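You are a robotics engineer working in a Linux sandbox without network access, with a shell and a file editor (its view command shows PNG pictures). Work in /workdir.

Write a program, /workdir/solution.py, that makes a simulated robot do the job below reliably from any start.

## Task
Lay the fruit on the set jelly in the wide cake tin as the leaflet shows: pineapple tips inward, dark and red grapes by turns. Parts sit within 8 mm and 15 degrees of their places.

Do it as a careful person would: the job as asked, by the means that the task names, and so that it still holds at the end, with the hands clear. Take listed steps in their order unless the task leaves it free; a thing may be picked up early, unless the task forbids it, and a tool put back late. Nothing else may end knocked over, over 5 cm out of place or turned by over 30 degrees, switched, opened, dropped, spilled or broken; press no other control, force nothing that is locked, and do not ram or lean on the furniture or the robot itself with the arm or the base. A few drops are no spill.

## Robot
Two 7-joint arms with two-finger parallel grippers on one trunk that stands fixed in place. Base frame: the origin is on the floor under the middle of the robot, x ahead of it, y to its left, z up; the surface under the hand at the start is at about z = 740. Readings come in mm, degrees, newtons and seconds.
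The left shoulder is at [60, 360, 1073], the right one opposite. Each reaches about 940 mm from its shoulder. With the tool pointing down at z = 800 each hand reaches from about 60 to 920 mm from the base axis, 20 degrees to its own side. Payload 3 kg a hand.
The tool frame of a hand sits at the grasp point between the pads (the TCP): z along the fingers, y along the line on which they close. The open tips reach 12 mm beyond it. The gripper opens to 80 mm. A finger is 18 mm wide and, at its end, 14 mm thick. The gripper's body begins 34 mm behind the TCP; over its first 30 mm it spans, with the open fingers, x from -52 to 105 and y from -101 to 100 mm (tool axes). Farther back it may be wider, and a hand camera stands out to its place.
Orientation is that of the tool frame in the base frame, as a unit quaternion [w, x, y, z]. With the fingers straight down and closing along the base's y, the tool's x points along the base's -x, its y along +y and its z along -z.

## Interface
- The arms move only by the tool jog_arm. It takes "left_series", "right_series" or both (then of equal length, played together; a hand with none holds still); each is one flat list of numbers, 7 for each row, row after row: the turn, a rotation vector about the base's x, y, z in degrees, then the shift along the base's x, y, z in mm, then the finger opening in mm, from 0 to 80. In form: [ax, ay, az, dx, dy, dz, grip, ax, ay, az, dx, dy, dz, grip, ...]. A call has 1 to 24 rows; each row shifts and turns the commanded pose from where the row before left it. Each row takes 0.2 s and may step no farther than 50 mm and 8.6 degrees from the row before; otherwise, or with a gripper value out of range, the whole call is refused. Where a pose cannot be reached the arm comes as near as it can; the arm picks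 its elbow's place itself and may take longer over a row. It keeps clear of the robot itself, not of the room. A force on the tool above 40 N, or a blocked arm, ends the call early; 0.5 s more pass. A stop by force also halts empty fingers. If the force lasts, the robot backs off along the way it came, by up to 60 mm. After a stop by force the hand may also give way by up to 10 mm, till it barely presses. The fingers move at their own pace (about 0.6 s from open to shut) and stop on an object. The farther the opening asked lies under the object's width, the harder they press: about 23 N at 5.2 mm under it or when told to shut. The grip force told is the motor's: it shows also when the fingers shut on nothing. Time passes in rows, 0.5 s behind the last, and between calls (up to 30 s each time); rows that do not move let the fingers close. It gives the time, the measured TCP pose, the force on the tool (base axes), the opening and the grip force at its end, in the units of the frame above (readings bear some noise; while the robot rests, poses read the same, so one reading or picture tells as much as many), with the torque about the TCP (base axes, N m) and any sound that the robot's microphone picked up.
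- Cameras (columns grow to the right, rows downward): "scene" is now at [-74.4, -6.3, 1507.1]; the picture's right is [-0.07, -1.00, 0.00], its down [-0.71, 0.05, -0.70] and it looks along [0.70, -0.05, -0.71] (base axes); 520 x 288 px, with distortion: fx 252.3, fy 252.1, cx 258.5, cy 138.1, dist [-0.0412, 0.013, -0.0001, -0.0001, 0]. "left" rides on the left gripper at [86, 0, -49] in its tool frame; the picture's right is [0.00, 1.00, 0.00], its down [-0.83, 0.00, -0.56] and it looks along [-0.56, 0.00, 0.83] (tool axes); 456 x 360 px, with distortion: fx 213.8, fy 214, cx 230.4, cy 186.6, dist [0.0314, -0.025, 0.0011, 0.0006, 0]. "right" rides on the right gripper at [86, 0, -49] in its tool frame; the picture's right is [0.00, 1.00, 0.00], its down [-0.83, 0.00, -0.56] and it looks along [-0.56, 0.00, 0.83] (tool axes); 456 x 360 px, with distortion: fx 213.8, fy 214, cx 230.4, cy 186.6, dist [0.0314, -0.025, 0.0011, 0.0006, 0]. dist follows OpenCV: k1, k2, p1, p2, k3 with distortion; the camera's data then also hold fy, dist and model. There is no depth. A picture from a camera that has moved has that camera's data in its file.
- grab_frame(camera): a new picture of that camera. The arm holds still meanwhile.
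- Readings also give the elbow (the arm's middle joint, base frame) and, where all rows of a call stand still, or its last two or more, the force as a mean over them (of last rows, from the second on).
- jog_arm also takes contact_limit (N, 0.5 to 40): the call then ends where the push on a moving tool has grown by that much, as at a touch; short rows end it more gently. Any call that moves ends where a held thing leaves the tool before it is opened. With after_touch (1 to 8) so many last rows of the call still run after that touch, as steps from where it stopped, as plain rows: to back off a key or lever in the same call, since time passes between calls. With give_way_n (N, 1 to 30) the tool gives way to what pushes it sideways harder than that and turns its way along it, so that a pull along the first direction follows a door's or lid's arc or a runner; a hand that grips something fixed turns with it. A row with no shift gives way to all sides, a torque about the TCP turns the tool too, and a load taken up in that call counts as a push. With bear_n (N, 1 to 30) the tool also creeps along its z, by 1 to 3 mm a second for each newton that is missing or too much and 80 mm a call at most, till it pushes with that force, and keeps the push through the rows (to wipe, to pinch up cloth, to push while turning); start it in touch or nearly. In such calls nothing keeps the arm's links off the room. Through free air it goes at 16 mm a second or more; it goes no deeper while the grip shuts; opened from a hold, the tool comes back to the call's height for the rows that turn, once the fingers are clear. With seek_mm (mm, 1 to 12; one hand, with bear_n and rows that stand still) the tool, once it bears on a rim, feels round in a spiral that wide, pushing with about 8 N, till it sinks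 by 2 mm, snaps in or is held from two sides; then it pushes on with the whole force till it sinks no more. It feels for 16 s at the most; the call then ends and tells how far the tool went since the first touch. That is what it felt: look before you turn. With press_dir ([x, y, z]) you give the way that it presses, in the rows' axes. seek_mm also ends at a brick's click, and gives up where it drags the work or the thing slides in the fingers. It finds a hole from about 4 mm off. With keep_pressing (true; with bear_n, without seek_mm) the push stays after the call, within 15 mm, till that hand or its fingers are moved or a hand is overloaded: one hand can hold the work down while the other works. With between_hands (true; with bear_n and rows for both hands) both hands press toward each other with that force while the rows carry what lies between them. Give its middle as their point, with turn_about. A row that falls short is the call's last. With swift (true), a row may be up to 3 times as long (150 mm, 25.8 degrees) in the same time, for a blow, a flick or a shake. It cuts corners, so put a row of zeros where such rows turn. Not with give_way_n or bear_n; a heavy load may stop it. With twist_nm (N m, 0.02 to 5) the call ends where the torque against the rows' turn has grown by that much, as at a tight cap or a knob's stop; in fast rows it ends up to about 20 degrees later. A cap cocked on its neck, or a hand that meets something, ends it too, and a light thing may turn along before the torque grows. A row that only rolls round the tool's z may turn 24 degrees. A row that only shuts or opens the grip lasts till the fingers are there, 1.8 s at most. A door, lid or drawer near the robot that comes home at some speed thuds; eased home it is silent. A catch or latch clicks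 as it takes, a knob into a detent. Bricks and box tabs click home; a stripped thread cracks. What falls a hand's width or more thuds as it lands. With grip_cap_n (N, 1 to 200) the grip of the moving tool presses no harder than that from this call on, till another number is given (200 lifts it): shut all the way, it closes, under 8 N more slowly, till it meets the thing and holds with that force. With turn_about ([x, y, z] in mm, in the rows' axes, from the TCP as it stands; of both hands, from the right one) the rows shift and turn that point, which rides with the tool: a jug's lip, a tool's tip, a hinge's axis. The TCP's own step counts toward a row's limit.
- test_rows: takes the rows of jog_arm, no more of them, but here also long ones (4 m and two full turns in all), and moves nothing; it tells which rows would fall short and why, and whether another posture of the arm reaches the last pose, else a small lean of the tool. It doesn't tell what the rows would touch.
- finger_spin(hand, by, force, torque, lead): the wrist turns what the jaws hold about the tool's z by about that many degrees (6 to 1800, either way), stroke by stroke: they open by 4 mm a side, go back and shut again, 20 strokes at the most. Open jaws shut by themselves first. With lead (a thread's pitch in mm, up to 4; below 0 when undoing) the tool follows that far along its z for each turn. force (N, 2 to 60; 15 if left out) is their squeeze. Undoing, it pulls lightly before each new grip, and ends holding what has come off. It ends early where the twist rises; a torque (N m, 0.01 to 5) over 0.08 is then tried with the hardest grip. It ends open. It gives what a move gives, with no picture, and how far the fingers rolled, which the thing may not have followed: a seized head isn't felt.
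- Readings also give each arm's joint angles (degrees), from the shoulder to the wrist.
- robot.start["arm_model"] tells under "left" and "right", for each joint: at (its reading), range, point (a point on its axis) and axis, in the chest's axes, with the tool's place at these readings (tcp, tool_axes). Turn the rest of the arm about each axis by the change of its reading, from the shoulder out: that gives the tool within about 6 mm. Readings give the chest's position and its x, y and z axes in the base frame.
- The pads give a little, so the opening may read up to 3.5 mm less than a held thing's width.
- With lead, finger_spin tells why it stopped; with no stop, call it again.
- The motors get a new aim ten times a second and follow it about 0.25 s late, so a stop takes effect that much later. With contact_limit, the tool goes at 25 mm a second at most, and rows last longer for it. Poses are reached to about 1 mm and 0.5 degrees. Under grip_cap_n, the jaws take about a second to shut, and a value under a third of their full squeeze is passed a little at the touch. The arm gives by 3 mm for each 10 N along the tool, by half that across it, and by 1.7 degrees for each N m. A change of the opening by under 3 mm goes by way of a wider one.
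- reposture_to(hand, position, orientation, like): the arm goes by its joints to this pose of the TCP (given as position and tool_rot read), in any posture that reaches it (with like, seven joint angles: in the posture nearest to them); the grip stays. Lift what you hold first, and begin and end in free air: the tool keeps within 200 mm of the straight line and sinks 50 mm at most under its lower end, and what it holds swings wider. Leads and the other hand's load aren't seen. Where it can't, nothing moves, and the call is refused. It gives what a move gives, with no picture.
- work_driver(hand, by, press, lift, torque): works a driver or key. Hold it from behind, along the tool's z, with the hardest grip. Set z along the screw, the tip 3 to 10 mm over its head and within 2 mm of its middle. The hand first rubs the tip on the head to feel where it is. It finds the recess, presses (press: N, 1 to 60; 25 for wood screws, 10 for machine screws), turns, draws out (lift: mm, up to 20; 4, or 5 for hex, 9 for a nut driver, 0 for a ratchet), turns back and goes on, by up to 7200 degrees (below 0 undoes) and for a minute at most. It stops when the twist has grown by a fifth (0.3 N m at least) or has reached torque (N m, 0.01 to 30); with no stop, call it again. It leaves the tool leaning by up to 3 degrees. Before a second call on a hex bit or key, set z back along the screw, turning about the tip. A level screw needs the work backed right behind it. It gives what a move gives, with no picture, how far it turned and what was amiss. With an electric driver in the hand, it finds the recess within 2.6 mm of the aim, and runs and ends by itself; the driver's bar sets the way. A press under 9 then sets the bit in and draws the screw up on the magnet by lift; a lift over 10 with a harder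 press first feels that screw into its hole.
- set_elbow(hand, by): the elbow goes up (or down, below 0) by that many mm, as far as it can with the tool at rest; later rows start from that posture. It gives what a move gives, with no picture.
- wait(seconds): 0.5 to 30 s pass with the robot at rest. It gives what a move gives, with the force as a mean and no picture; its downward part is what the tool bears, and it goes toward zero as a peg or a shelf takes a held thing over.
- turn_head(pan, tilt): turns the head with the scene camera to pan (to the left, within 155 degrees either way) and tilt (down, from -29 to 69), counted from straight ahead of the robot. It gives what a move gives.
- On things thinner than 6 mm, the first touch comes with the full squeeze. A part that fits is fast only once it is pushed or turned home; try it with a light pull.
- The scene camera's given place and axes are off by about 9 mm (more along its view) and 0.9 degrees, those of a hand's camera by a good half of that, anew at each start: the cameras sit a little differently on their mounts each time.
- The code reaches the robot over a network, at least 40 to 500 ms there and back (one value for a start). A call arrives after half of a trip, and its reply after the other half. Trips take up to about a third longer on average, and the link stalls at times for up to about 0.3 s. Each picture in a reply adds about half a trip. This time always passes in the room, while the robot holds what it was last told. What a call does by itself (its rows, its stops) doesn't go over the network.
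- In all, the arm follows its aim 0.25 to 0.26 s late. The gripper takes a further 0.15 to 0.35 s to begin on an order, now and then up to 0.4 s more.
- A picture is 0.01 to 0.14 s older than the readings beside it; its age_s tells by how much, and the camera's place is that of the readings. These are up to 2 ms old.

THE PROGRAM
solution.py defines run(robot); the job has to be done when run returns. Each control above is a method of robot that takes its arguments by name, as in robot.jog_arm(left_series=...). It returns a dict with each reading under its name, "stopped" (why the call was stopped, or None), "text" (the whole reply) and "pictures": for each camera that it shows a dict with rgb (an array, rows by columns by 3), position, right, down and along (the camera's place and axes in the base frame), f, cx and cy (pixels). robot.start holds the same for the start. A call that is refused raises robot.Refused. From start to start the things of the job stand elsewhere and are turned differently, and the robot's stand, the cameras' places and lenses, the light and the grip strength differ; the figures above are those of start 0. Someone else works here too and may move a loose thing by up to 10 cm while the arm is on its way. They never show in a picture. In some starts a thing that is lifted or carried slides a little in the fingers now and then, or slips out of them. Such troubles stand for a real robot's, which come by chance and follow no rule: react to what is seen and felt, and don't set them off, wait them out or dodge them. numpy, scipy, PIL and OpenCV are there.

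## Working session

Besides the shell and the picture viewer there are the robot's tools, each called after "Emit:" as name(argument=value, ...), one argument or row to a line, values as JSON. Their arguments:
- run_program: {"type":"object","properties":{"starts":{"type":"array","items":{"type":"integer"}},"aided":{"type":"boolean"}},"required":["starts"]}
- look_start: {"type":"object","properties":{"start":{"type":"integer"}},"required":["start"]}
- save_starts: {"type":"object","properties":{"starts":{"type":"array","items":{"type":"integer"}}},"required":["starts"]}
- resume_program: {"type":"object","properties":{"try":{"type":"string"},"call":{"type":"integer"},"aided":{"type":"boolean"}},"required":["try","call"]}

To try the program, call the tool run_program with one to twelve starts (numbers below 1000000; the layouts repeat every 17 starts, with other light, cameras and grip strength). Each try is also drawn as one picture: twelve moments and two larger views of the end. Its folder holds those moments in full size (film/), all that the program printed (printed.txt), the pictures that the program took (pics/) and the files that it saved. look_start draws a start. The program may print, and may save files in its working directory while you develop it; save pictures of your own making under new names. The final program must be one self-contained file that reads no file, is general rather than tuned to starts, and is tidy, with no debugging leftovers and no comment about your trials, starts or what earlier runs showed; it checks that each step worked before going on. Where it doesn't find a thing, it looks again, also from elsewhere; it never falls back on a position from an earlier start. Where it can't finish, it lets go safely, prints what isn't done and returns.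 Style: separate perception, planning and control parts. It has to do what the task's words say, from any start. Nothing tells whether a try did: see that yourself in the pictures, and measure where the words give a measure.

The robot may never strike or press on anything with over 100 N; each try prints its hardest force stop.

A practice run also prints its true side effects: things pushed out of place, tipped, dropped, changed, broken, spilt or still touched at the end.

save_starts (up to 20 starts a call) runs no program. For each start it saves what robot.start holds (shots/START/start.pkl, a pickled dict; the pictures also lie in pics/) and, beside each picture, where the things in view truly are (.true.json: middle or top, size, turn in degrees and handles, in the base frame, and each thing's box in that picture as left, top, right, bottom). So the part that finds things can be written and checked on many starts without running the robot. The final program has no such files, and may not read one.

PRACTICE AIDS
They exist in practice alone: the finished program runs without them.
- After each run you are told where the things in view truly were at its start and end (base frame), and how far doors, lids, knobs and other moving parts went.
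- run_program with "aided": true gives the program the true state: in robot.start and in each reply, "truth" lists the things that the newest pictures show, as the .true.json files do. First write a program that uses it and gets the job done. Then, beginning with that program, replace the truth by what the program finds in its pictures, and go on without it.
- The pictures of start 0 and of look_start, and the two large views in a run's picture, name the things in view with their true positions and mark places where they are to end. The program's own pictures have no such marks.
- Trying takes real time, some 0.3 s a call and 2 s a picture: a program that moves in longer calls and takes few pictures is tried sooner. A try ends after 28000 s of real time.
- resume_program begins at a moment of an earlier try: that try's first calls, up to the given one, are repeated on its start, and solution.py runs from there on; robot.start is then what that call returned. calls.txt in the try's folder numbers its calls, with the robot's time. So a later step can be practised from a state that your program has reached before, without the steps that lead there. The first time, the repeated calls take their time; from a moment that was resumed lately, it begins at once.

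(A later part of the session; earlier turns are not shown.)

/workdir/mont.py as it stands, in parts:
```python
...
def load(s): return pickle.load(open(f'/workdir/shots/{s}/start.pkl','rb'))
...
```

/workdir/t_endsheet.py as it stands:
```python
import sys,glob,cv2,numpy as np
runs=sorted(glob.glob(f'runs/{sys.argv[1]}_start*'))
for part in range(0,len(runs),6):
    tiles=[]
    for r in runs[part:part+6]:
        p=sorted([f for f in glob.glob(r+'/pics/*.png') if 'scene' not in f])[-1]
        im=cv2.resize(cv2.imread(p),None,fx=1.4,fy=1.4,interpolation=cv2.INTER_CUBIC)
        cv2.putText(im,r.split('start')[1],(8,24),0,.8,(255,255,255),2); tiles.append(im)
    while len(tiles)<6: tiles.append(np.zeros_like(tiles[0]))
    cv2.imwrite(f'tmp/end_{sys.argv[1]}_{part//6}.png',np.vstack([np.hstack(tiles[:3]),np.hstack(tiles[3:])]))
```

Emit:
run_program(
  starts=[1032,1033,1034,1035,1036],
)

```text
start 1032: the program ran to its end; ended at 836 s after 539 calls; force stops 0; side effects: none; picture: runs/032_start1032/film.png
truly, at the start (base frame, mm): wide cake tin middle [655.0, 194.0, 759.0], turned -93.0 degrees; pineapple wedge middle [676.0, 413.0, 751.0], turned -173.0 degrees; kiwi round middle [632.0, -122.0, 750.0], turned 42.0 degrees; pineapple wedge middle [869.0, 535.0, 747.0], turned -53.0 degrees; kiwi round middle [554.0, -152.0, 750.0], turned -83.0 degrees; pineapple wedge middle [504.0, 470.0, 747.0], turned -102.0 degrees; kiwi round middle [755.0, -78.0, 750.0], turned -153.0 degrees; pineapple wedge middle [739.0, 406.0, 751.0], turned 81.0 degrees; kiwi round middle [852.0, -76.0, 746.0], turned 89.0 degrees; pineapple wedge middle [494.0, 611.0, 747.0], turned 45.0 degrees; kiwi round middle [448.0, -127.0, 746.0], turned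 92.0 degrees; pineapple wedge middle [621.0, 639.0, 747.0], turned -45.0 degrees; kiwi round middle [779.0, -259.0, 746.0], turned -128.0 degrees; red grape half middle [726.0, -156.0, 752.0], turned 175.0 degrees; dark grape half middle [751.0, 474.0, 752.0], turned -106.0 degrees; red grape half middle [431.0, 74.0, 748.0], turned 42.0 degrees
truly, at the end (base frame, mm): wide cake tin middle [655.0, 194.0, 759.0], turned -93.0 degrees; pineapple wedge middle [580.0, 196.0, 763.0], turned -179.0 degrees; kiwi round middle [719.0, 157.0, 762.0], turned 42.0 degrees; pineapple wedge middle [620.0, 129.0, 763.0], turned -118.0 degrees; kiwi round middle [717.0, 233.0, 762.0], turned -120.0 degrees; pineapple wedge middle [730.0, 193.0, 763.0], turned 2.0 degrees; kiwi round middle [591.0, 159.0, 762.0], turned 177.0 degrees; pineapple wedge middle [617.0, 259.0, 763.0], turned 119.0 degrees; kiwi round middle [654.0, 266.0, 762.0], turned 98.0 degrees; pineapple wedge middle [693.0, 255.0, 763.0], turned 63.0 degrees; kiwi round middle [656.0, 123.0, 762.0], turned 13.0 degrees; pineapple wedge middle [693.0, 129.0, 763.0], turned -60.0 degrees; kiwi round middle [593.0, 231.0, 762.0], turned -38.0 degrees; dark grape half middle [657.0, 122.0, 776.0], turned -15.0 degrees; red grape half middle [594.0, 158.0, 776.0], turned -165.0 degrees; dark grape half middle [593.0, 232.0, 776.0], turned -57.0 degrees
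Looking again: the pineapple wedge does not show as expected.
Looking again: the pineapple wedge does not show as expected.
Looking again: the fingers did not get the kiwi round.
The fruit lies in the tin as the leaflet shows.

start 1033: the program ran to its end; ended at 799 s after 443 calls; force stops 0; side effects: none; picture: runs/032_start1033/film.png
truly, at the start (base frame, mm): wide cake tin middle [698.0, 196.0, 759.0], turned -85.0 degrees; pineapple wedge middle [800.0, 653.0, 747.0], turned -142.0 degrees; kiwi round middle [726.0, -6.0, 750.0], turned -79.0 degrees; pineapple wedge middle [623.0, 429.0, 751.0], turned -133.0 degrees; kiwi round middle [637.0, 25.0, 750.0], turned 81.0 degrees; pineapple wedge middle [732.0, 396.0, 751.0], turned 6.0 degrees; kiwi round middle [515.0, 188.0, 746.0], turned 117.0 degrees; pineapple wedge middle [547.0, 585.0, 747.0], turned 17.0 degrees; kiwi round middle [456.0, -151.0, 746.0], turned 130.0 degrees; pineapple wedge middle [745.0, 529.0, 751.0], turned -131.0 degrees; kiwi round middle [687.0, -248.0, 746.0], turned 71.0 degrees; pineapple wedge middle [809.0, 408.0, 751.0], turned -8.0 degrees; kiwi round middle [790.0, -66.0, 750.0], turned -11.0 degrees; dark grape half middle [712.0, 626.0, 748.0], turned 172.0 degrees; red grape half middle [624.0, -164.0, 752.0], turned -28.0 degrees; dark grape half middle [514.0, 361.0, 748.0], turned -23.0 degrees
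truly, at the end (base frame, mm): wide cake tin middle [698.0, 197.0, 759.0], turned -85.0 degrees; pineapple wedge middle [735.0, 131.0, 763.0], turned -58.0 degrees; kiwi round middle [638.0, 232.0, 762.0], turned -89.0 degrees; pineapple wedge middle [623.0, 198.0, 763.0], turned -179.0 degrees; kiwi round middle [761.0, 233.0, 762.0], turned 111.0 degrees; pineapple wedge middle [662.0, 261.0, 763.0], turned 119.0 degrees; kiwi round middle [761.0, 162.0, 762.0], turned 127.0 degrees; pineapple wedge middle [737.0, 263.0, 763.0], turned 59.0 degrees; kiwi round middle [699.0, 268.0, 762.0], turned 110.0 degrees; pineapple wedge middle [662.0, 134.0, 763.0], turned -121.0 degrees; kiwi round middle [637.0, 161.0, 762.0], turned 41.0 degrees; pineapple wedge middle [773.0, 198.0, 763.0], turned 0.0 degrees; kiwi round middle [698.0, 126.0, 762.0], turned 20.0 degrees; dark grape half middle [761.0, 231.0, 776.0], turned -138.0 degrees; red grape half middle [699.0, 269.0, 776.0], turned -28.0 degrees; dark grape half middle [699.0, 125.0, 776.0], turned -22.0 degrees
Looking again: the pineapple wedge does not show as expected.
The fruit lies in the tin as the leaflet shows.

start 1034: the program ran to its end; ended at 749 s after 468 calls; force stops 0; side effects: none; picture: runs/032_start1034/film.png
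truly, at the start (base frame, mm): wide cake tin middle [600.0, 152.0, 759.0], turned -89.0 degrees; pineapple wedge middle [428.0, 381.0, 747.0], turned -111.0 degrees; kiwi round middle [587.0, -60.0, 750.0], turned -178.0 degrees; pineapple wedge middle [410.0, 447.0, 747.0], turned -92.0 degrees; kiwi round middle [488.0, -27.0, 746.0], turned 92.0 degrees; pineapple wedge middle [878.0, 575.0, 747.0], turned -89.0 degrees; kiwi round middle [868.0, -176.0, 746.0], turned -31.0 degrees; pineapple wedge middle [849.0, 444.0, 747.0], turned 33.0 degrees; kiwi round middle [650.0, -47.0, 750.0], turned -92.0 degrees; pineapple wedge middle [460.0, 512.0, 747.0], turned -146.0 degrees; kiwi round middle [727.0, -127.0, 750.0], turned -4.0 degrees; pineapple wedge middle [773.0, 426.0, 751.0], turned -180.0 degrees; kiwi round middle [642.0, -147.0, 750.0], turned -69.0 degrees; dark grape half middle [552.0, 377.0, 752.0], turned -106.0 degrees; red grape half middle [534.0, -199.0, 752.0], turned 108.0 degrees; dark grape half middle [867.0, 381.0, 748.0], turned -22.0 degrees
truly, at the end (base frame, mm): wide cake tin middle [602.0, 153.0, 759.0], turned -89.0 degrees; pineapple wedge middle [527.0, 154.0, 763.0], turned -180.0 degrees; kiwi round middle [601.0, 225.0, 762.0], turned -179.0 degrees; pineapple wedge middle [565.0, 88.0, 763.0], turned -121.0 degrees; kiwi round middle [541.0, 117.0, 762.0], turned 92.0 degrees; pineapple wedge middle [678.0, 154.0, 763.0], turned -3.0 degrees; kiwi round middle [665.0, 189.0, 762.0], turned 63.0 degrees; pineapple wedge middle [640.0, 216.0, 763.0], turned 62.0 degrees; kiwi round middle [664.0, 117.0, 762.0], turned -122.0 degrees; pineapple wedge middle [641.0, 88.0, 763.0], turned -61.0 degrees; kiwi round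 middle [540.0, 188.0, 762.0], turned 83.0 degrees; pineapple wedge middle [564.0, 220.0, 763.0], turned 120.0 degrees; kiwi round middle [603.0, 80.0, 762.0], turned -129.0 degrees; dark grape half middle [604.0, 81.0, 776.0], turned -107.0 degrees; red grape half middle [603.0, 224.0, 776.0], turned 108.0 degrees; dark grape half middle [665.0, 191.0, 776.0], turned -22.0 degrees
Looking again: the fingers did not get the pineapple wedge.
Looking again: it is not sure how the dark grape half lies.
The fruit lies in the tin as the leaflet shows.

start 1035: the program ran to its end; ended at 765 s after 481 calls; force stops 0; side effects: none; picture: runs/032_start1035/film.png
truly, at the start (base frame, mm): wide cake tin middle [660.0, 210.0, 759.0], turned -89.0 degrees; pineapple wedge middle [764.0, 539.0, 751.0], turned 67.0 degrees; kiwi round middle [690.0, -233.0, 746.0], turned 96.0 degrees; pineapple wedge middle [657.0, 483.0, 751.0], turned 80.0 degrees; kiwi round middle [497.0, -174.0, 746.0], turned -138.0 degrees; pineapple wedge middle [537.0, 633.0, 747.0], turned 121.0 degrees; kiwi round middle [418.0, 69.0, 746.0], turned 168.0 degrees; pineapple wedge middle [914.0, 529.0, 747.0], turned -144.0 degrees; kiwi round middle [739.0, -72.0, 750.0], turned -49.0 degrees; pineapple wedge middle [437.0, 378.0, 747.0], turned -6.0 degrees; kiwi round middle [620.0, -252.0, 746.0], turned -22.0 degrees; pineapple wedge middle [449.0, 261.0, 747.0], turned 174.0 degrees; kiwi round middle [591.0, -81.0, 750.0], turned 10.0 degrees; dark grape half middle [710.0, 475.0, 752.0], turned -10.0 degrees; red grape half middle [814.0, -112.0, 748.0], turned -70.0 degrees; dark grape half middle [788.0, 616.0, 748.0], turned -10.0 degrees
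truly, at the end (base frame, mm): wide cake tin middle [660.0, 210.0, 759.0], turned -89.0 degrees; pineapple wedge middle [698.0, 146.0, 763.0], turned -60.0 degrees; kiwi round middle [599.0, 172.0, 762.0], turned -174.0 degrees; pineapple wedge middle [622.0, 275.0, 763.0], turned 119.0 degrees; kiwi round middle [599.0, 246.0, 762.0], turned -108.0 degrees; pineapple wedge middle [699.0, 275.0, 763.0], turned 60.0 degrees; kiwi round middle [662.0, 282.0, 762.0], turned 138.0 degrees; pineapple wedge middle [622.0, 143.0, 763.0], turned -119.0 degrees; kiwi round middle [723.0, 244.0, 762.0], turned -139.0 degrees; pineapple wedge middle [734.0, 210.0, 763.0], turned -1.0 degrees; kiwi round middle [724.0, 174.0, 762.0], turned 98.0 degrees; pineapple wedge middle [585.0, 210.0, 763.0], turned 179.0 degrees; kiwi round middle [661.0, 138.0, 762.0], turned 9.0 degrees; dark grape half middle [724.0, 246.0, 776.0], turned -69.0 degrees; red grape half middle [598.0, 173.0, 776.0], turned -110.0 degrees; dark grape half middle [660.0, 137.0, 776.0], turned -60.0 degrees
Looking again: the pineapple wedge does not show as expected.
Looking again: the fingers did not get the pineapple wedge.
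Looking again: the pineapple wedge does not show as expected.
The fruit lies in the tin as the leaflet shows.

start 1036: the program ran to its end; ended at 1046 s after 591 calls; force stops 0; side effects: none; picture: runs/032_start1036/film.png
truly, at the start (base frame, mm): wide cake tin middle [628.0, 147.0, 759.0], turned -90.0 degrees; pineapple wedge middle [372.0, 395.0, 747.0], turned -67.0 degrees; kiwi round middle [553.0, -112.0, 750.0], turned 92.0 degrees; pineapple wedge middle [626.0, 364.0, 751.0], turned -138.0 degrees; kiwi round middle [683.0, -166.0, 750.0], turned -23.0 degrees; pineapple wedge middle [854.0, 437.0, 747.0], turned 71.0 degrees; kiwi round middle [677.0, -61.0, 750.0], turned 102.0 degrees; pineapple wedge middle [483.0, 337.0, 747.0], turned 123.0 degrees; kiwi round middle [452.0, 26.0, 746.0], turned 86.0 degrees; pineapple wedge middle [594.0, 601.0, 747.0], turned -120.0 degrees; kiwi round middle [662.0, -312.0, 746.0], turned 25.0 degrees; pineapple wedge middle [475.0, 403.0, 747.0], turned 145.0 degrees; kiwi round middle [391.0, -113.0, 746.0], turned -50.0 degrees; dark grape half middle [736.0, 398.0, 752.0], turned 61.0 degrees; red grape half middle [456.0, -89.0, 748.0], turned 50.0 degrees; dark grape half middle [554.0, 479.0, 752.0], turned 37.0 degrees
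truly, at the end (base frame, mm): wide cake tin middle [630.0, 147.0, 759.0], turned -90.0 degrees; pineapple wedge middle [667.0, 81.0, 763.0], turned -62.0 degrees; kiwi round middle [569.0, 111.0, 762.0], turned 72.0 degrees; pineapple wedge middle [592.0, 83.0, 763.0], turned -122.0 degrees; kiwi round middle [692.0, 183.0, 762.0], turned -73.0 degrees; pineapple wedge middle [704.0, 145.0, 763.0], turned -1.0 degrees; kiwi round middle [693.0, 111.0, 762.0], turned 105.0 degrees; pineapple wedge middle [667.0, 213.0, 763.0], turned 62.0 degrees; kiwi round middle [568.0, 182.0, 762.0], turned 86.0 degrees; pineapple wedge middle [554.0, 147.0, 763.0], turned -179.0 degrees; kiwi round middle [632.0, 75.0, 762.0], turned 25.0 degrees; pineapple wedge middle [592.0, 215.0, 763.0], turned 121.0 degrees; kiwi round middle [631.0, 219.0, 762.0], turned -119.0 degrees; dark grape half middle [631.0, 76.0, 776.0], turned 0.0 degrees; red grape half middle [630.0, 219.0, 776.0], turned 69.0 degrees; dark grape half middle [692.0, 181.0, 776.0], turned -23.0 degrees
Looking again: the pineapple wedge has slipped out.
Looking again: it is not sure how the pineapple wedge lies.
Looking again: stopped in row 4 (left hand): the arm was blocked (arm near the robot's body); the commanded pose is now the measured one.
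Looking again: stopped in row 2 (left hand): the arm was blocked (arm near the robot's body); the commanded pose is now the measured one.
Looking again: it is not sure how the pineapple wedge lies.
Looking again: it is not sure how the pineapple wedge lies.
Looking again: the pineapple wedge has slipped out.
Looking again: the pineapple wedge has slipped out.
The fruit lies in the tin as the leaflet shows.
```

```bash
cd /workdir; md5sum solution.py
python3 t_endsheet.py 032; OMP_NUM_THREADS=1 timeout 500 python3 t_endmeasure.py 032
```

```text
99fb50f6d27697be468d566a5e518a35  solution.py
1032 cal=ok table=739.7 tin=[655.3 194. ] s=0.27 | straw 2.1 wedge 4.3/4.4deg kiwi 2.5 dark 2.3 red 1.8 | least support 0.70
1033 cal=ok table=740.8 tin=[698.1 197.6] s=0.28 | straw 1.2 wedge 3.2/1.8deg kiwi 2.5 dark 3.1 red 1.9 | least support 0.69
1034 cal=ok table=739.5 tin=[602.7 153.6] s=0.26 | straw 0.9 wedge 3.2/3.8deg kiwi 1.3 dark 1.7 red 1.6 | least support 0.70
1035 cal=ok table=740.5 tin=[660.5 209.2] s=0.27 | straw 1.7 wedge 1.8/1.4deg kiwi 2.0 dark 2.0 red 1.2 | least support 0.68
1036 cal=ok table=739.2 tin=[629.8 147.4] s=0.27 | straw 1.5 wedge 3.2/2.6deg kiwi 2.1 dark 2.2 red 0.8 | least support 0.68
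```

View /workdir/tmp/end_032_0.png

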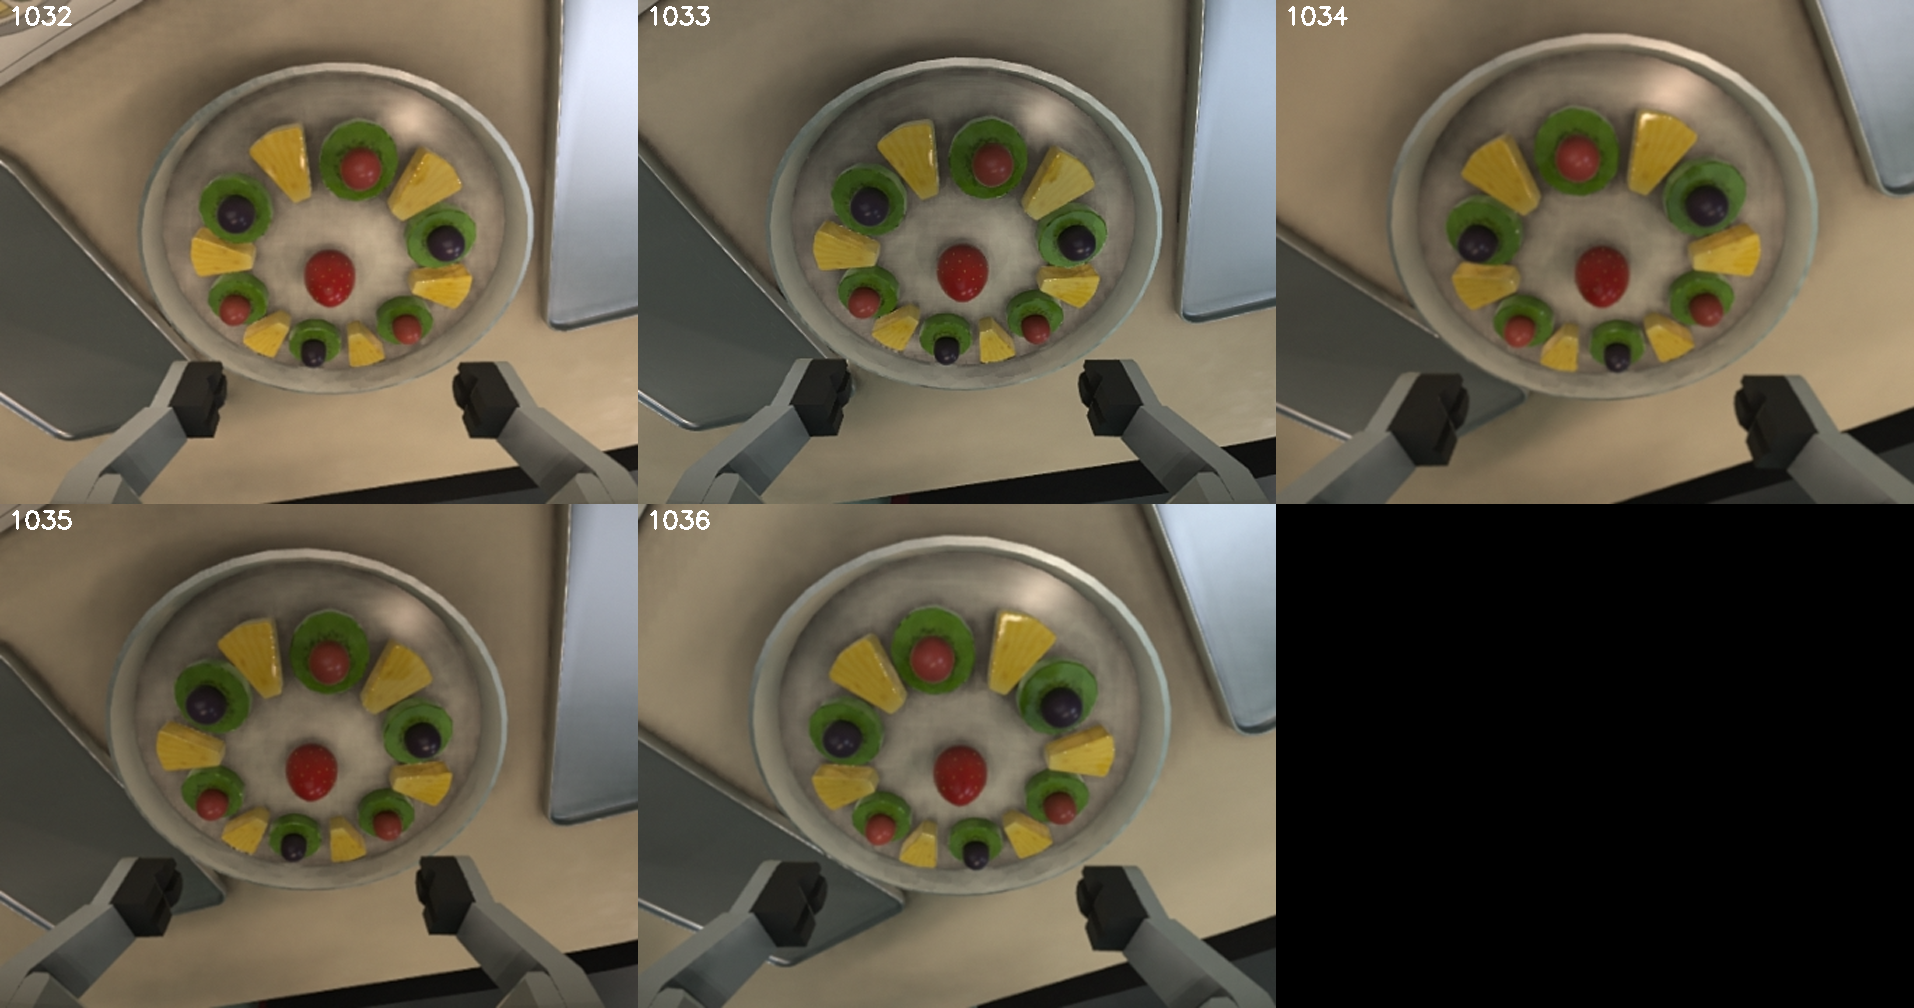

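```bash
cd /workdir; sed -n 960,1480p solution.py
```

```text
@dataclass(eq=False)
class Place:
    """Where a piece is to lie.  At a stopover it only waits for a better grip or the other hand."""
    kind: Kind
    foot: np.ndarray
    yaw: float
    is_stopover: bool = False
    cost: float = 0.0

    def misfit(self, fruit):
        """How far a piece is from lying here, as a share of what the task allows."""
        turned = 0.0 if self.kind.is_round else abs(wrap(fruit.yaw - self.yaw))
        return max(apart(fruit.middle, self.foot) / ALLOWED_SHIFT, max(turned, fruit.tilt) / ALLOWED_TURN,
                   abs(fruit.foot - self.foot[2]) / ALLOWED_SHIFT)


@dataclass(eq=False)
class Grip:
    """How a hand takes a piece, and how the piece then sits in the tool frame."""
    side: str
    fruit: Fruit
    pose: Pose
    opening: float
    held: Fruit
    for_stopover: bool

    def resembles(self, other):
        return (np.linalg.norm(self.pose.position - other.pose.position) < 6
                and abs(self.pose.axes[:, 1] @ other.pose.axes[:, 1]) > np.cos(np.radians(12))
                and abs(self.pose.lean - other.pose.lean) < 12)


@dataclass(eq=False)
class Release:
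    """How a hand leaves a piece on a place."""
    place: Place
    pose: Pose
    opening: float


# ---- The pattern ----------------------------------------------------------------

def leaflet_places(layout, kind):
    _, radius, bearings = LEAFLET_STEPS[KINDS.index(kind)]
    height = layout.table + JELLY_HEIGHT + KIWI.height * (kind in GRAPES)
    yaws = [angle + layout.pattern_angle for angle in bearings]
    return [Place(kind, np.r_[layout.tin.middle + radius * heading(yaw), height], yaw) for yaw in yaws]


def sort_out(layout, kind):
    """The places of a kind that are still open, and the pieces that are left for them."""
    spare, open_places = [fruit for fruit in layout.fruit if fruit.kind is kind], []
    for place in leaflet_places(layout, kind):
        best = min(spare, key=place.misfit, default=None)
        if best is not None and place.misfit(best) <= PASSABLE:
            spare.remove(best)
        else:
            open_places.append(place)
    return open_places, spare


def open_counts(layout):
    """For each kind that is not all in place, in the leaflet's order, how many places are open."""
    return {kind: number for kind in KINDS if (number := len(sort_out(layout, kind)[0]))}


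def strays(layout):
    """The pieces that lie askew, or in the tin but on no place."""
    return [fruit for kind in KINDS for fruit in sort_out(layout, kind)[1]
            if layout.in_tin(fruit.middle) or not layout.lies_flat(fruit)]


def is_pinned(layout, fruit):
    """Whether another piece lies on this one."""
    for other in layout.besides(fruit):
        is_raised = other.tilt > 1 or other.foot > layout.floor_at(other.middle) + 5
        if is_raised and other.middle[2] > fruit.middle[2] + 2:
            shadow = np.vstack([other.points, other.middle]) * (1, 1, 0) + fruit.foot * Z_AXIS
            if Layout().distance(shadow, [fruit]).min() < -2:
                return True
    return False


def neighbours(layout, fruit):
    """The three pieces that leave the fingers the least room at this one, the closest first."""
    gaps = {other: Layout().distance(fruit.points, [other]).min() for other in layout.besides(fruit)}
    return [other for other in sorted(gaps, key=gaps.get)[:3] if gaps[other] < 45]


def best_pattern_angle(layout):
    """How the pattern lies in the tin: as before, unless the tin has been turned with fruit in it."""
    def open_at(angle):
        return sum(open_counts(replace(layout, pattern_angle=angle)).values())

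    angles = layout.pattern_angle + np.arange(-60, 60, 1.0)
    numbers = np.array([open_at(angle) for angle in angles])
    if numbers.min() > open_at(layout.pattern_angle) - 2:
        return layout.pattern_angle
    best = angles[numbers == numbers.min()]
    offsets = (best - best[0] + 60) % 120 - 60
    return float(best[0] + np.median(offsets[np.abs(offsets) < 15]))


# ---- Reach and room -------------------------------------------------------------

def azimuth(side, position):
    return float(bearing(position - SHOULDERS[side]))


def shoulder_from_wrist(side, pose):
    """The shoulder's place in the tool's axes, from the wrist's height on the tool's axis."""
    return (SHOULDERS[side] - pose.position) @ pose.axes + WRIST_BACK * Z_AXIS


def rolled(side, position, yaw, lean=0.0, bank=0.0):
    """That pose, with its yaw taken the way round in which the wrist can roll."""
    pose = Pose(np.asarray(position, float), yaw, lean, bank)
    roll = ROLL_MIDDLE[side] + wrap(bearing(shoulder_from_wrist(side, pose)) - ROLL_MIDDLE[side])
    rough_yaw = azimuth(side, pose.position) + roll
    return replace(pose, yaw=float(rough_yaw + wrap(yaw - rough_yaw)))


def arm_slack(side, pose):
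    """The least that the arm has to spare in this pose, of length, wrist bend and wrist roll."""
    shoulder = shoulder_from_wrist(side, pose)
    out, above = np.hypot(*shoulder[:2]) - WRIST_ASIDE, -shoulder[2]
    span = np.hypot(above, out)
    at_wrist = np.arccos(min(1.0, (FOREARM ** 2 + span ** 2 - UPPER_ARM ** 2) / (2 * FOREARM * span)))
    bend = 90 - np.degrees(np.arctan2(above, out) + at_wrist) - FOREARM_KINK
    rough_roll = pose.yaw - azimuth(side, pose.position)
    roll = rough_roll + wrap(bearing(shoulder) - rough_roll)
    return min(LONGEST_SPAN - span, 2 * (bend - LEAST_BEND), 1.5 * (ROLL_PLAY - abs(roll - ROLL_MIDDLE[side])))


def lattice(xs, ys, zs, spacing):
    """Points that fill a box."""
    return box_corners(*(np.linspace(low, high, int(np.ceil(abs(high - low) / spacing)) + 1)
                         for low, high in (xs, ys, zs)))


def hand_body():
    """Points on the hand without its fingers: body, side box, camera, flange and wrist."""
    ring = heading(np.arange(0, 360, 20))
    wrist = ((46, -103), (46, -140), (56, -190), (56, -250))
    return np.vstack([
        lattice((-21, 21), (-102, 102), (-33, -33), 11), lattice((-21, 21), (-102, 102), (-60, -108), 24),
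        lattice((-53, -30), (-16, 16), (-43, -80), 12), lattice((77, 108), (-13, 13), (-46, -82), 12),
        np.linspace((25, 0, -85), (80, 0, -62), 6), lattice((-30, 30), (44, 94), (-110, -150), 20),
        *[np.c_[ring * radius, np.full(len(ring), z)] for radius, z in wrist]])


HAND_BODY = hand_body()


@lru_cache(maxsize=None)
def hand_points(width, opening):
    """Points on the hand and on the space that its fingers sweep between two openings."""
    finger = np.vstack([
        lattice((-half_width, half_width), (width / 2 + inner, opening / 2 + outer), (z, z), 4.6)
        for half_width, inner, outer, z in ((FINGER_HALF_WIDTH, 0, PAD_THICKNESS, FINGER_TIP),
                                            (FINGER_HALF_WIDTH, 0, PAD_THICKNESS, 4),
                                            (FINGER_HALF_WIDTH, 0, PAD_THICKNESS, -5),
                                            (10, 14, 20.5, -13.5), (10.5, 18, 26, -22))])
    return np.vstack([HAND_BODY, finger, finger * (1, -1, 1)])


def room(layout, poses, points, fruit=()):
    """How far the points of the tool frame stay from the things around, in all of these poses."""
    placed = np.vstack([points @ pose.axes.T + pose.position for pose in poses])
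    near = [piece for piece in fruit if apart(piece.middle, poses[0].position) < 140]
    return float(layout.distance(placed, near).min())


def shortfall(value, ample):
    return max(0.0, 1 - value / ample) ** 2


def width_in_grip(held):
    return round(float(np.ptp(held.points[:, 1])))


def cheapest_first(entries):
    """A lazy best-first search.  An entry is a cost with a result, or with a function that
    gives further entries, none of them cheaper."""
    order = count()
    heap = [(cost, next(order), item) for cost, item in entries]
    heapq.heapify(heap)
    while heap:
        _, _, item = heapq.heappop(heap)
        if callable(item):
            for cost, further in item():
                heapq.heappush(heap, (cost, next(order), further))
        else:
            yield item


# ---- Grips and releases -----------------------------------------------------------

def grip_styles(for_stopover, askew):
    """The slants and heights at which a hand may take a piece, with their costs."""
    if askew:
        for lean, gap in product(ASKEW_LEANS, ASKEW_GAPS):
            yield abs(lean) / 60 + (gap - ASKEW_GAPS[0]) / 8, (lean, 0, gap)
        return
    for lean, bank, gap in product(LEANS, BANKS if for_stopover else (0,), TIP_GAPS):
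        if (for_stopover or lean <= STEEPEST_LAYING) and (gap == TIP_GAPS[0] or not bank):
            yield abs(lean) / 15 + abs(bank) / 5 + (gap - TIP_GAPS[0]) / 2.5, (lean, bank, gap)


def grip_yaws(fruit, for_stopover):
    """The yaws at which a hand may take a piece, with their costs.  A wedge is best taken across."""
    if fruit.kind.is_round or fruit.tilt > 45:
        return [(0.0, yaw) for yaw in range(0, 360, 5 if for_stopover else 10)]
    return [(0.5 * (45 < offset % 180 < 135) + (abs((offset + 45) % 90 - 45) / 25) ** 2, fruit.yaw + offset)
            for offset in range(0, 360, 5 if for_stopover else 90)]


def levelling(up):
    """The lean and bank with which a hand holds a piece most nearly upright, and the tilt that is left.

    The piece's upward axis is given in the tool frame.
    """
    lean, bank = slant(up)
    if not (min(ASKEW_LEANS) < lean < max(LEANS) + 1 and abs(bank) < max(BANKS) + 1):
        lean, bank = float(np.clip(np.degrees(np.arctan2(up[0], -up[2])), min(ASKEW_LEANS), max(ASKEW_LEANS))), 0.0
    return lean, bank, float(np.degrees(np.arccos(np.clip(Pose(np.zeros(3), 0.0, lean, bank).axes[2] @ up, -1, 1))))


def righting_cost(fruit, axes, closing):
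    """How ill a grip with these axes serves to set a piece upright.

    A slice on its edge that is gripped at a slant to its faces only turns between the fingers.
    """
    facing = abs(fruit.axes[:, 2] @ closing)
    turns_away = fruit.kind.is_slice and fruit.tilt > 60 and 0.25 < facing < 0.97
    return levelling(fruit.axes[:, 2] @ axes)[2] / 20 + 3 * facing + 6 * turns_away


def shift_direction(layout, side, point):
    """The level direction in which a hand has to keep off a point, because of the tin's wall
    or the length of the arm; None if it need not."""
    if layout.in_tin(point) and apart(point, layout.tin.middle) > JELLY_RADIUS - 25:
        return np.r_[heading(bearing(layout.tin.middle - point[:2])), 0]
    if apart(point, SHOULDERS[side]) > FULL_REACH:
        return np.r_[-heading(azimuth(side, point)), 0]
    return None


def pads_hold(held):
    """Whether both pads cover some of a piece's outermost flanks."""
    x, y, z = held.points.T
    on_pad = (np.abs(x) < FINGER_HALF_WIDTH - 1.5) & (z < FINGER_TIP - 2.5)
    return all((on_pad & (way * y > (way * y).max() - 1.5)).any() for way in (-1, 1))


def best_opening(layout, pose, width, openings, others):
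    """Of openings in rising order, the one with the most room on both sides of the fingers; also that room."""
    best = (-np.inf, None)
    for opening in openings:
        outside, inside = room(layout, [pose], hand_points(width, opening), others), (opening - width) / 2
        best = max(best, (min(outside, inside), opening), key=lambda pair: pair[0])
        if outside <= inside:
            break
    return best


def grip_search(layout, side, hand_yaw, fruit, for_stopover, least_room, base_cost):
    """Entries for cheapest_first that lead to the grips of one hand on one piece."""
    others, askew = layout.besides(fruit), not layout.lies_flat(fruit)
    body, foot = fruit.points - fruit.middle, fruit.foot
    inward = shift_direction(layout, side, fruit.middle) if for_stopover else None

    def poses_in_style(cost, lean, bank, gap, shift):
        for yaw_cost, yaw in grip_yaws(fruit, for_stopover):
            axes = Pose(fruit.middle, yaw, lean, bank).axes
            closing, slope = np.r_[axes[:2, 1] / np.linalg.norm(axes[:2, 1]), 0], abs(axes[2, 1])
            if shift and abs(closing @ inward) > 0.6:
                continue
            across, level = body @ axes[:, 1], body @ closing
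            width, middle = round(np.ptp(across)), fruit.middle + closing * (across.max() + across.min()) / 2
            if shift:
                middle += shift * (inward - closing * (closing @ inward))
            flank_top = fruit.middle[2] + min(body[way * level > (way * level).max() - 2.6, 2].max() for way in (-1, 1))
            if askew:
                yaw_cost += righting_cost(fruit, axes, closing)
            # Fingers that are open wide can stand off centre: one of them then sweeps the piece in.
            wide = [(opening, way) for opening, way in product((60, 80), (-1, 1))
                    if for_stopover and not (askew or shift) and opening > width + 14]
            for opening, way in [(width + 10, 0), *wide]:
                tips = foot + gap + (opening / 2 + PAD_THICKNESS) * slope
                if tips + width / 2 * slope > flank_top - 2.5:
                    continue
                sweep = way * ((opening - width) / 2 - 3.5) * closing
                height = tips + FINGER_HALF_WIDTH * abs(axes[2, 0]) - FINGER_TIP * axes[2, 2]
                pose = rolled(side, np.r_[(middle + sweep)[:2], height], yaw, lean, bank)
                slack = arm_slack(side, pose)
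                if slack > 0 and (not shift or pads_hold(pose.to_tool(fruit))):
                    total = (cost + yaw_cost + np.linalg.norm(sweep) / 20 + 4 * shortfall(slack, AMPLE_SLACK)
                             + abs(pose.yaw - hand_yaw) / 400)
                    openings = [opening] if way else width + np.array(GRIP_SPARES)
                    yield total, partial(with_room, total, pose, width, openings, sweep)

    def with_room(cost, pose, width, openings, sweep):
        if sweep.any() and min(layout.distance(fruit.points + share * sweep, others).min() for share in (0.5, 1)) < 2:
            return
        space, opening = best_opening(layout, pose, width, openings, others)
        lowest = (HAND_BODY @ pose.axes[2]).min() + pose.position[2]
        if space >= least_room and lowest > max(layout.table + TRAY_FLOOR, layout.floor_at(fruit.middle) + 2):
            held = pose.to_tool(fruit)
            closing = pose.axes[:, 1] * (1, 1, 0) @ pose.axes
            held.middle -= closing * (held.points[:, 1].max() + held.points[:, 1].min()) / 2
            yield cost + 6 * shortfall(space, AMPLE_ROOM), Grip(side, fruit, pose, opening, held, for_stopover)

    return [(cost, partial(poses_in_style, cost, *style, shift))
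            for style_cost, style in grip_styles(for_stopover, askew)
            for shift in ((0.0,) if inward is None else GRIP_SHIFTS)
            for cost in [base_cost + style_cost + shift / 8]]


def release_pose(side, held, place, yaw, lean, bank):
    """The pose with these angles in which a held piece, or failing that the hand, comes down to a place."""
    at_origin, width = Pose(np.zeros(3), yaw, lean, bank), width_in_grip(held)
    hanging = at_origin.to_base(held)
    lowest = min(hanging.foot, (hand_points(width, width) @ at_origin.axes[2]).min() - 1)
    return rolled(side, place.foot - np.r_[hanging.middle[:2], lowest], yaw, lean, bank)


def releases(layout, side, hand_yaw, held, places, others, least_room):
    """The ways in which a hand can leave a held piece on one of the places, the best first."""
    width = width_in_grip(held)
    level_lean, bank, _ = levelling(held.axes[:, 2])

    def poses_on(cost, place, lean):
        fitting_yaw = place.yaw - (0.0 if held.kind.is_round else Pose(np.zeros(3), 0.0, lean, bank).to_base(held).yaw)
        for offset in range(-180, 180, 10) if held.kind.is_round or place.is_stopover else (0,):
            pose = release_pose(side, held, place, fitting_yaw + offset, lean, bank)
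            slack = arm_slack(side, pose)
            if slack > 0:
                total = (cost + 2 * shortfall(slack, AMPLE_SLACK) + abs(pose.yaw - hand_yaw) / 400
                         + (not held.kind.is_round) * abs(offset) / 200)
                yield total, partial(with_room, total, place, pose)

    def with_room(cost, place, pose):
        piece = held.points + TIP_GAPS[0] * pose.axes[2]
        space, spare = max((min(room(layout, [pose], np.vstack([hand_points(width, width + spare), piece]), others),
                                spare / 2 + 2), spare) for spare in RELEASE_SPARES)
        if space >= least_room:
            yield cost + 3 * shortfall(space, AMPLE_ROOM), Release(place, pose, width + spare)

    # At a stopover a piece may come down on its edge, so the hand can lean less than it should.
    return cheapest_first([(cost, partial(poses_on, cost, place, level_lean - less))
                           for place in places
                           for less in ((0, 10, 20) if place.is_stopover and level_lean > 25 else (0,))
                           for cost in [place.cost + less / 10]])


def serving_sides(place):
    """The hands that reach a place best."""
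    reaches = {side: apart(place.foot, SHOULDERS[side]) for side in SIDES}
    return [side for side in SIDES if reaches[side] <= max(EASY_REACH, min(reaches.values()))]


def stopovers(layout, side, fruit, final_place):
    """Free spots where one hand can put a piece down on its way to a place in the tin."""
    servers = serving_sides(final_place)
    spots = grid(layout.tin.middle, (330, 600), 30.0)
    others, places = layout.besides(fruit), []
    for spot, space in zip(spots, layout.distance(np.c_[spots, np.full(len(spots), layout.table)], others)):
        reaches = {hand: apart(spot, SHOULDERS[hand]) for hand in SIDES}
        if space > 40 and reaches[side] < EASY_REACH and not layout.in_tin(spot) and layout.beyond_work_area(spot) < 10:
            too_far = max(0.0, min(reaches[server] for server in servers) - EASY_REACH)
            cost = apart(spot, fruit.middle) / 400 + max(0.0, 70 - space) / 30 + 3 * (too_far > 0) + too_far / 100
            places.append(Place(fruit.kind, np.r_[spot, layout.floor_at(spot)], final_place.yaw, True, cost))
    chosen = []
    for place in sorted(places, key=lambda place: place.cost):
        if len(chosen) < 6 and all(apart(place.foot, other.foot) > 70 for other in chosen):
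            chosen.append(place)
    return chosen


# ---- Routes and viewpoints --------------------------------------------------------

def hover(layout, pose):
    return pose.at_height(layout.table + CARRY_HEIGHT)


def route(layout, side, start, goal):
    """Poses that lead from one pose over the fruit to another, clear of the leaflet; None if none do."""
    points = hand_points(FULL_OPENING, FULL_OPENING)
    least_room = min(AMPLE_ROOM, room(layout, [start, goal], points) - 0.5)
    least_slack = min(0.0, arm_slack(side, start) - 1.0)

    def is_clear(first, last):
        poses = [first.toward(last, share) for share in np.linspace(0, 1, int(first.steps_to(last, 12.0, 6.0)) + 2)]
        return all(arm_slack(side, pose) >= least_slack for pose in poses) and room(layout, poses, points) >= least_room

    def ways_out(pose):
        """Poses drawn back toward the robot and more upright, from which the hand may turn."""
        yield 0.0, pose
        ahead = azimuth(side, pose.position)
        upright_yaw = np.clip(pose.yaw, *(ahead + ROLL_MIDDLE[side] + np.array([-140, 140])))
        for by, direction, share in product((70, 140, 220), (0, -30, 30), (0.0, 1.0)):
            upright = Pose(pose.position - np.r_[by * heading(ahead + direction), 0.0], upright_yaw)
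            drawn_back = replace(pose.toward(upright, share * by / 220), position=upright.position)
            if (share == 0 or pose.lean > 5) and is_clear(pose, drawn_back):
                yield by, drawn_back

    if is_clear(start, goal):
        return [goal]
    for (_, out), (_, back) in sorted(product(ways_out(start), ways_out(goal)), key=lambda way: way[0][0] + way[1][0]):
        if is_clear(out, back):
            return [out, back, goal]
    return None


def viewpoints(layout, side, hand_yaw, point, distance, taken):
    """Poses whose camera is aimed at a point from another side than the views taken, the best first."""
    earlier = [(point - view.position) / np.linalg.norm(point - view.position) for view in taken]
    options = []
    for yaw, lean, farther in product(range(0, 360, 20), (0, -20, 25, 50), (0, 50, 130)):
        axes = Pose(point, yaw, lean).axes
        pose = rolled(side, point - axes @ (CAMERA_PLACE + (distance + farther) * CAMERA_AIM), yaw, lean)
        if pose.position[2] >= layout.table + CARRY_HEIGHT and arm_slack(side, pose) > 5:
            angles = [np.degrees(np.arccos(min(1.0, line @ axes @ CAMERA_AIM))) for line in earlier]
            sameness = sum(shortfall(angle, 60.0) for angle in angles)
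            off_middle = abs(pose.yaw - azimuth(side, point) - ROLL_MIDDLE[side])
            options.append((farther / 60 + abs(lean) / 30 + abs(pose.yaw - hand_yaw) / 400 + 10 * sameness
                            + 0.5 * (not taken and off_middle < 80), pose))
    return (pose for _, pose in sorted(options, key=lambda option: option[0]) if room(layout, [pose], HAND_BODY) > 8)


def calibration_poses(layout, side, fruit):
    """Close looks from several sides and slants at a spot with much fruit round it, far from the leaflet."""
    def looks(spot):
        ahead = azimuth(side, spot.middle)
        poses = []
        for yaw, lean, back, height in ((-90, 0, 0, 110), (0, -20, 45, 120), (0, 25, -50, 100),
                                        (90, 0, 0, 110), (4 * ROLL_MIDDLE[side], 0, 0, 110)):
            position = np.r_[spot.middle[:2] - back * heading(ahead + yaw), layout.table + height]
            poses.append(Pose(position, ahead + yaw, lean))
        return sorted(poses, key=lambda pose: pose.yaw * ROLL_MIDDLE[side])

    def merit(spot):
        company = sum(np.exp(-(apart(spot.middle, other.middle) / 150) ** 2) for other in fruit)
        return spot.middle[0] < layout.tin.middle[0] + 80, company

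    for spot in sorted(fruit, key=merit, reverse=True):
        poses = looks(spot)
        if min(arm_slack(side, pose) for pose in poses) > 5 and room(layout, poses, HAND_BODY) > 25:
            yield poses


# ---- Choosing a move --------------------------------------------------------------

def moves(layout, hands, pieces, places, ways, least_room):
    """Grips on one of the pieces, the best first, each with its best releases.

    The hands are given as side: (yaw, cost).  The ways tell whether a grip is to lay the
    piece on one of the places (False), to bring it to a stopover (True), or either.
    """
    entries = [entry for (side, (yaw, cost)), fruit, for_stopover in product(hands.items(), pieces, ways)
               if not is_pinned(layout, fruit) and (for_stopover or layout.lies_flat(fruit))
               for entry in grip_search(layout, side, yaw, fruit, for_stopover, least_room,
                                        cost + STOPOVER_COST * for_stopover)]
    dead_ends = set()
    for grip in cheapest_first(entries):
        seat = grip.held.axes[:, 2] if grip.fruit.kind.is_round else grip.held.axes.ravel()
        hold = (grip.side, grip.for_stopover, grip.fruit.kind, *np.round([*seat * 20, *grip.held.middle]))
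        if hold in dead_ends:
            continue
        targets = stopovers(layout, grip.side, grip.fruit, places[0]) if grip.for_stopover else places
        options = list(islice(releases(layout, grip.side, grip.pose.yaw, grip.held, targets,
                                       layout.besides(grip.fruit), least_room), 3))
        if options:
            yield grip, options
        else:
            dead_ends.add(hold)


def visit(layout, side, start, stops):
    """The poses by which a hand comes down from above to each of the stops in turn, or None."""
    poses = [start]
    for stop in stops:
        way = route(layout, side, poses[-1], hover(layout, stop))
        if way is None:
            return None
        poses += [*way, stop, way[-1]]
    return poses[1:-1]


# =============================================================================
# Control
# =============================================================================

MOST_ROWS, ROW_LENGTH, ROW_TURN = 24, 44.0, 8.0
GRIP_FORCE, TOUCH_FORCE = 5.0, 1.5


class Interrupted(Exception):
    """A move did not go as planned; the scene has to be looked at again."""


class Arm:
    """One arm with its hand and camera.  Every move starts from the pose last measured."""

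    def __init__(self, robot, side):
        self.robot, self.side, self.camera = robot, side, Camera()
        self.opening = FULL_OPENING
        self.load = None      # the piece in the fingers, in the tool frame
        self._read(robot.start)

    def _read(self, reply):
        w, x, y, z = reply[f"{self.side}_tool_rot"]
        self.axes = Rotation.from_quat([x, y, z, w]).as_matrix()
        self.width, self.joints = reply[f"{self.side}_gripper_width"], reply[f"{self.side}_joint angles"]
        self.pose = rolled(self.side, reply[f"{self.side}_position"], bearing(-self.axes[:, 0]), *slant(self.axes[2]))

    def _series(self, poses):
        position, axes, series = self.pose.position, self.axes, []
        for pose in poses:
```

```bash
cd /workdir; grep -l "blocked" runs/*/printed.txt; grep -h "blocked" runs/*/printed.txt | sort | uniq -c | sort -rn | head; echo; python3 - <<'EOF'
import glob,json,numpy as np
CAM=np.array([[0,1,0],[-0.828,0,-0.56],[-0.56,0,0.828]])
fs=sorted(glob.glob('runs/032_start1036/pics/*.json'))
for f in fs:
    n=int(f.split('/')[-1].split('_')[0])
    if 'scene' in f or n<95 or n>330: continue
    p=json.load(open(f)); A=np.array([p['right'],p['down'],p['along']]); R=A.T@CAM
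    tcp=np.array(p['position'])-R@[86,0,-49]
    print(f.split('/')[-1],tcp.round(),'yaw',round(np.degrees(np.arctan2(-R[1,0],-R[0,0]))),'lean',round(np.degrees(np.arcsin(R[2,0]))))
EOF
```

```text
runs/032_start1036/printed.txt
      1 Looking again: stopped in row 4 (left hand): the arm was blocked (arm near the robot's body); the commanded pose is now the measured one.
      1 Looking again: stopped in row 2 (left hand): the arm was blocked (arm near the robot's body); the commanded pose is now the measured one.

097_left.json [627. 148. 828.] yaw 60 lean 0
102_left.json [626. 147. 830.] yaw 60 lean 0
105_left.json [612. 123. 877.] yaw 60 lean 0
109_left.json [612. 172. 877.] yaw -60 lean 0
112_left.json [655. 147. 876.] yaw -180 lean 0
116_left.json [626. 366. 830.] yaw -142 lean 0
126_left.json [587.  81. 828.] yaw -120 lean 0
132_left.json [588.  84. 830.] yaw -120 lean 0
136_left.json [594. 602. 829.] yaw -119 lean 0
145_left.json [551. 148. 832.] yaw -180 lean 0
150_left.json [552. 147. 830.] yaw 180 lean 0
154_left.json [371. 397. 831.] yaw -64 lean 0
168_left.json [375. 407. 844.] yaw -120 lean 0
171_left.json [356. 396. 843.] yaw 0 lean -1
174_left.json [369. 385. 844.] yaw 100 lean 0
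178_left.json [392. 274. 843.] yaw 80 lean 0
181_left.json [384. 295. 844.] yaw -40 lean 0
184_left.json [404. 290. 844.] yaw -160 lean 0
189_left.json [394. 297. 830.] yaw -150 lean 0
201_left.json [388. 300. 830.] yaw -140 lean 50
214_left.json [379. 292. 843.] yaw 40 lean 0
217_left.json [386. 312. 843.] yaw -80 lean 0
220_left.json [400. 296. 844.] yaw 160 lean 0
225_left.json [398. 308. 830.] yaw -125 lean 0
236_left.json [388. 299. 831.] yaw -139 lean 50
239_left.json [398. 308. 842.] yaw -140 lean 0
242_left.json [376. 303. 844.] yaw -20 lean 0
245_left.json [386. 288. 844.] yaw 80 lean 0
250_left.json [377. 289. 831.] yaw -55 lean -14
261_left.json [382. 292. 830.] yaw -139 lean 50
264_left.json [391. 302. 844.] yaw -140 lean 0
267_left.json [372. 297. 844.] yaw -20 lean 0
270_left.json [380. 281. 844.] yaw 80 lean 0
275_left.json [475. 403. 829.] yaw -35 lean 0
283_left.json [590. 211. 831.] yaw -60 lean 0
288_left.json [589. 214. 830.] yaw -60 lean 0
292_left.json [383. 295. 831.] yaw -57 lean 0
299_left.json [665.  82. 829.] yaw -60 lean 0
304_left.json [664.  82. 830.] yaw -60 lean 0
308_left.json [480. 338. 832.] yaw -57 lean 0
320_left.json [492. 345. 844.] yaw -140 lean 0
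323_left.json [471. 340. 843.] yaw -20 lean 0
326_left.json [486. 325. 844.] yaw 100 lean 0
329_left.json [477. 440. 843.] yaw 100 lean 0
```

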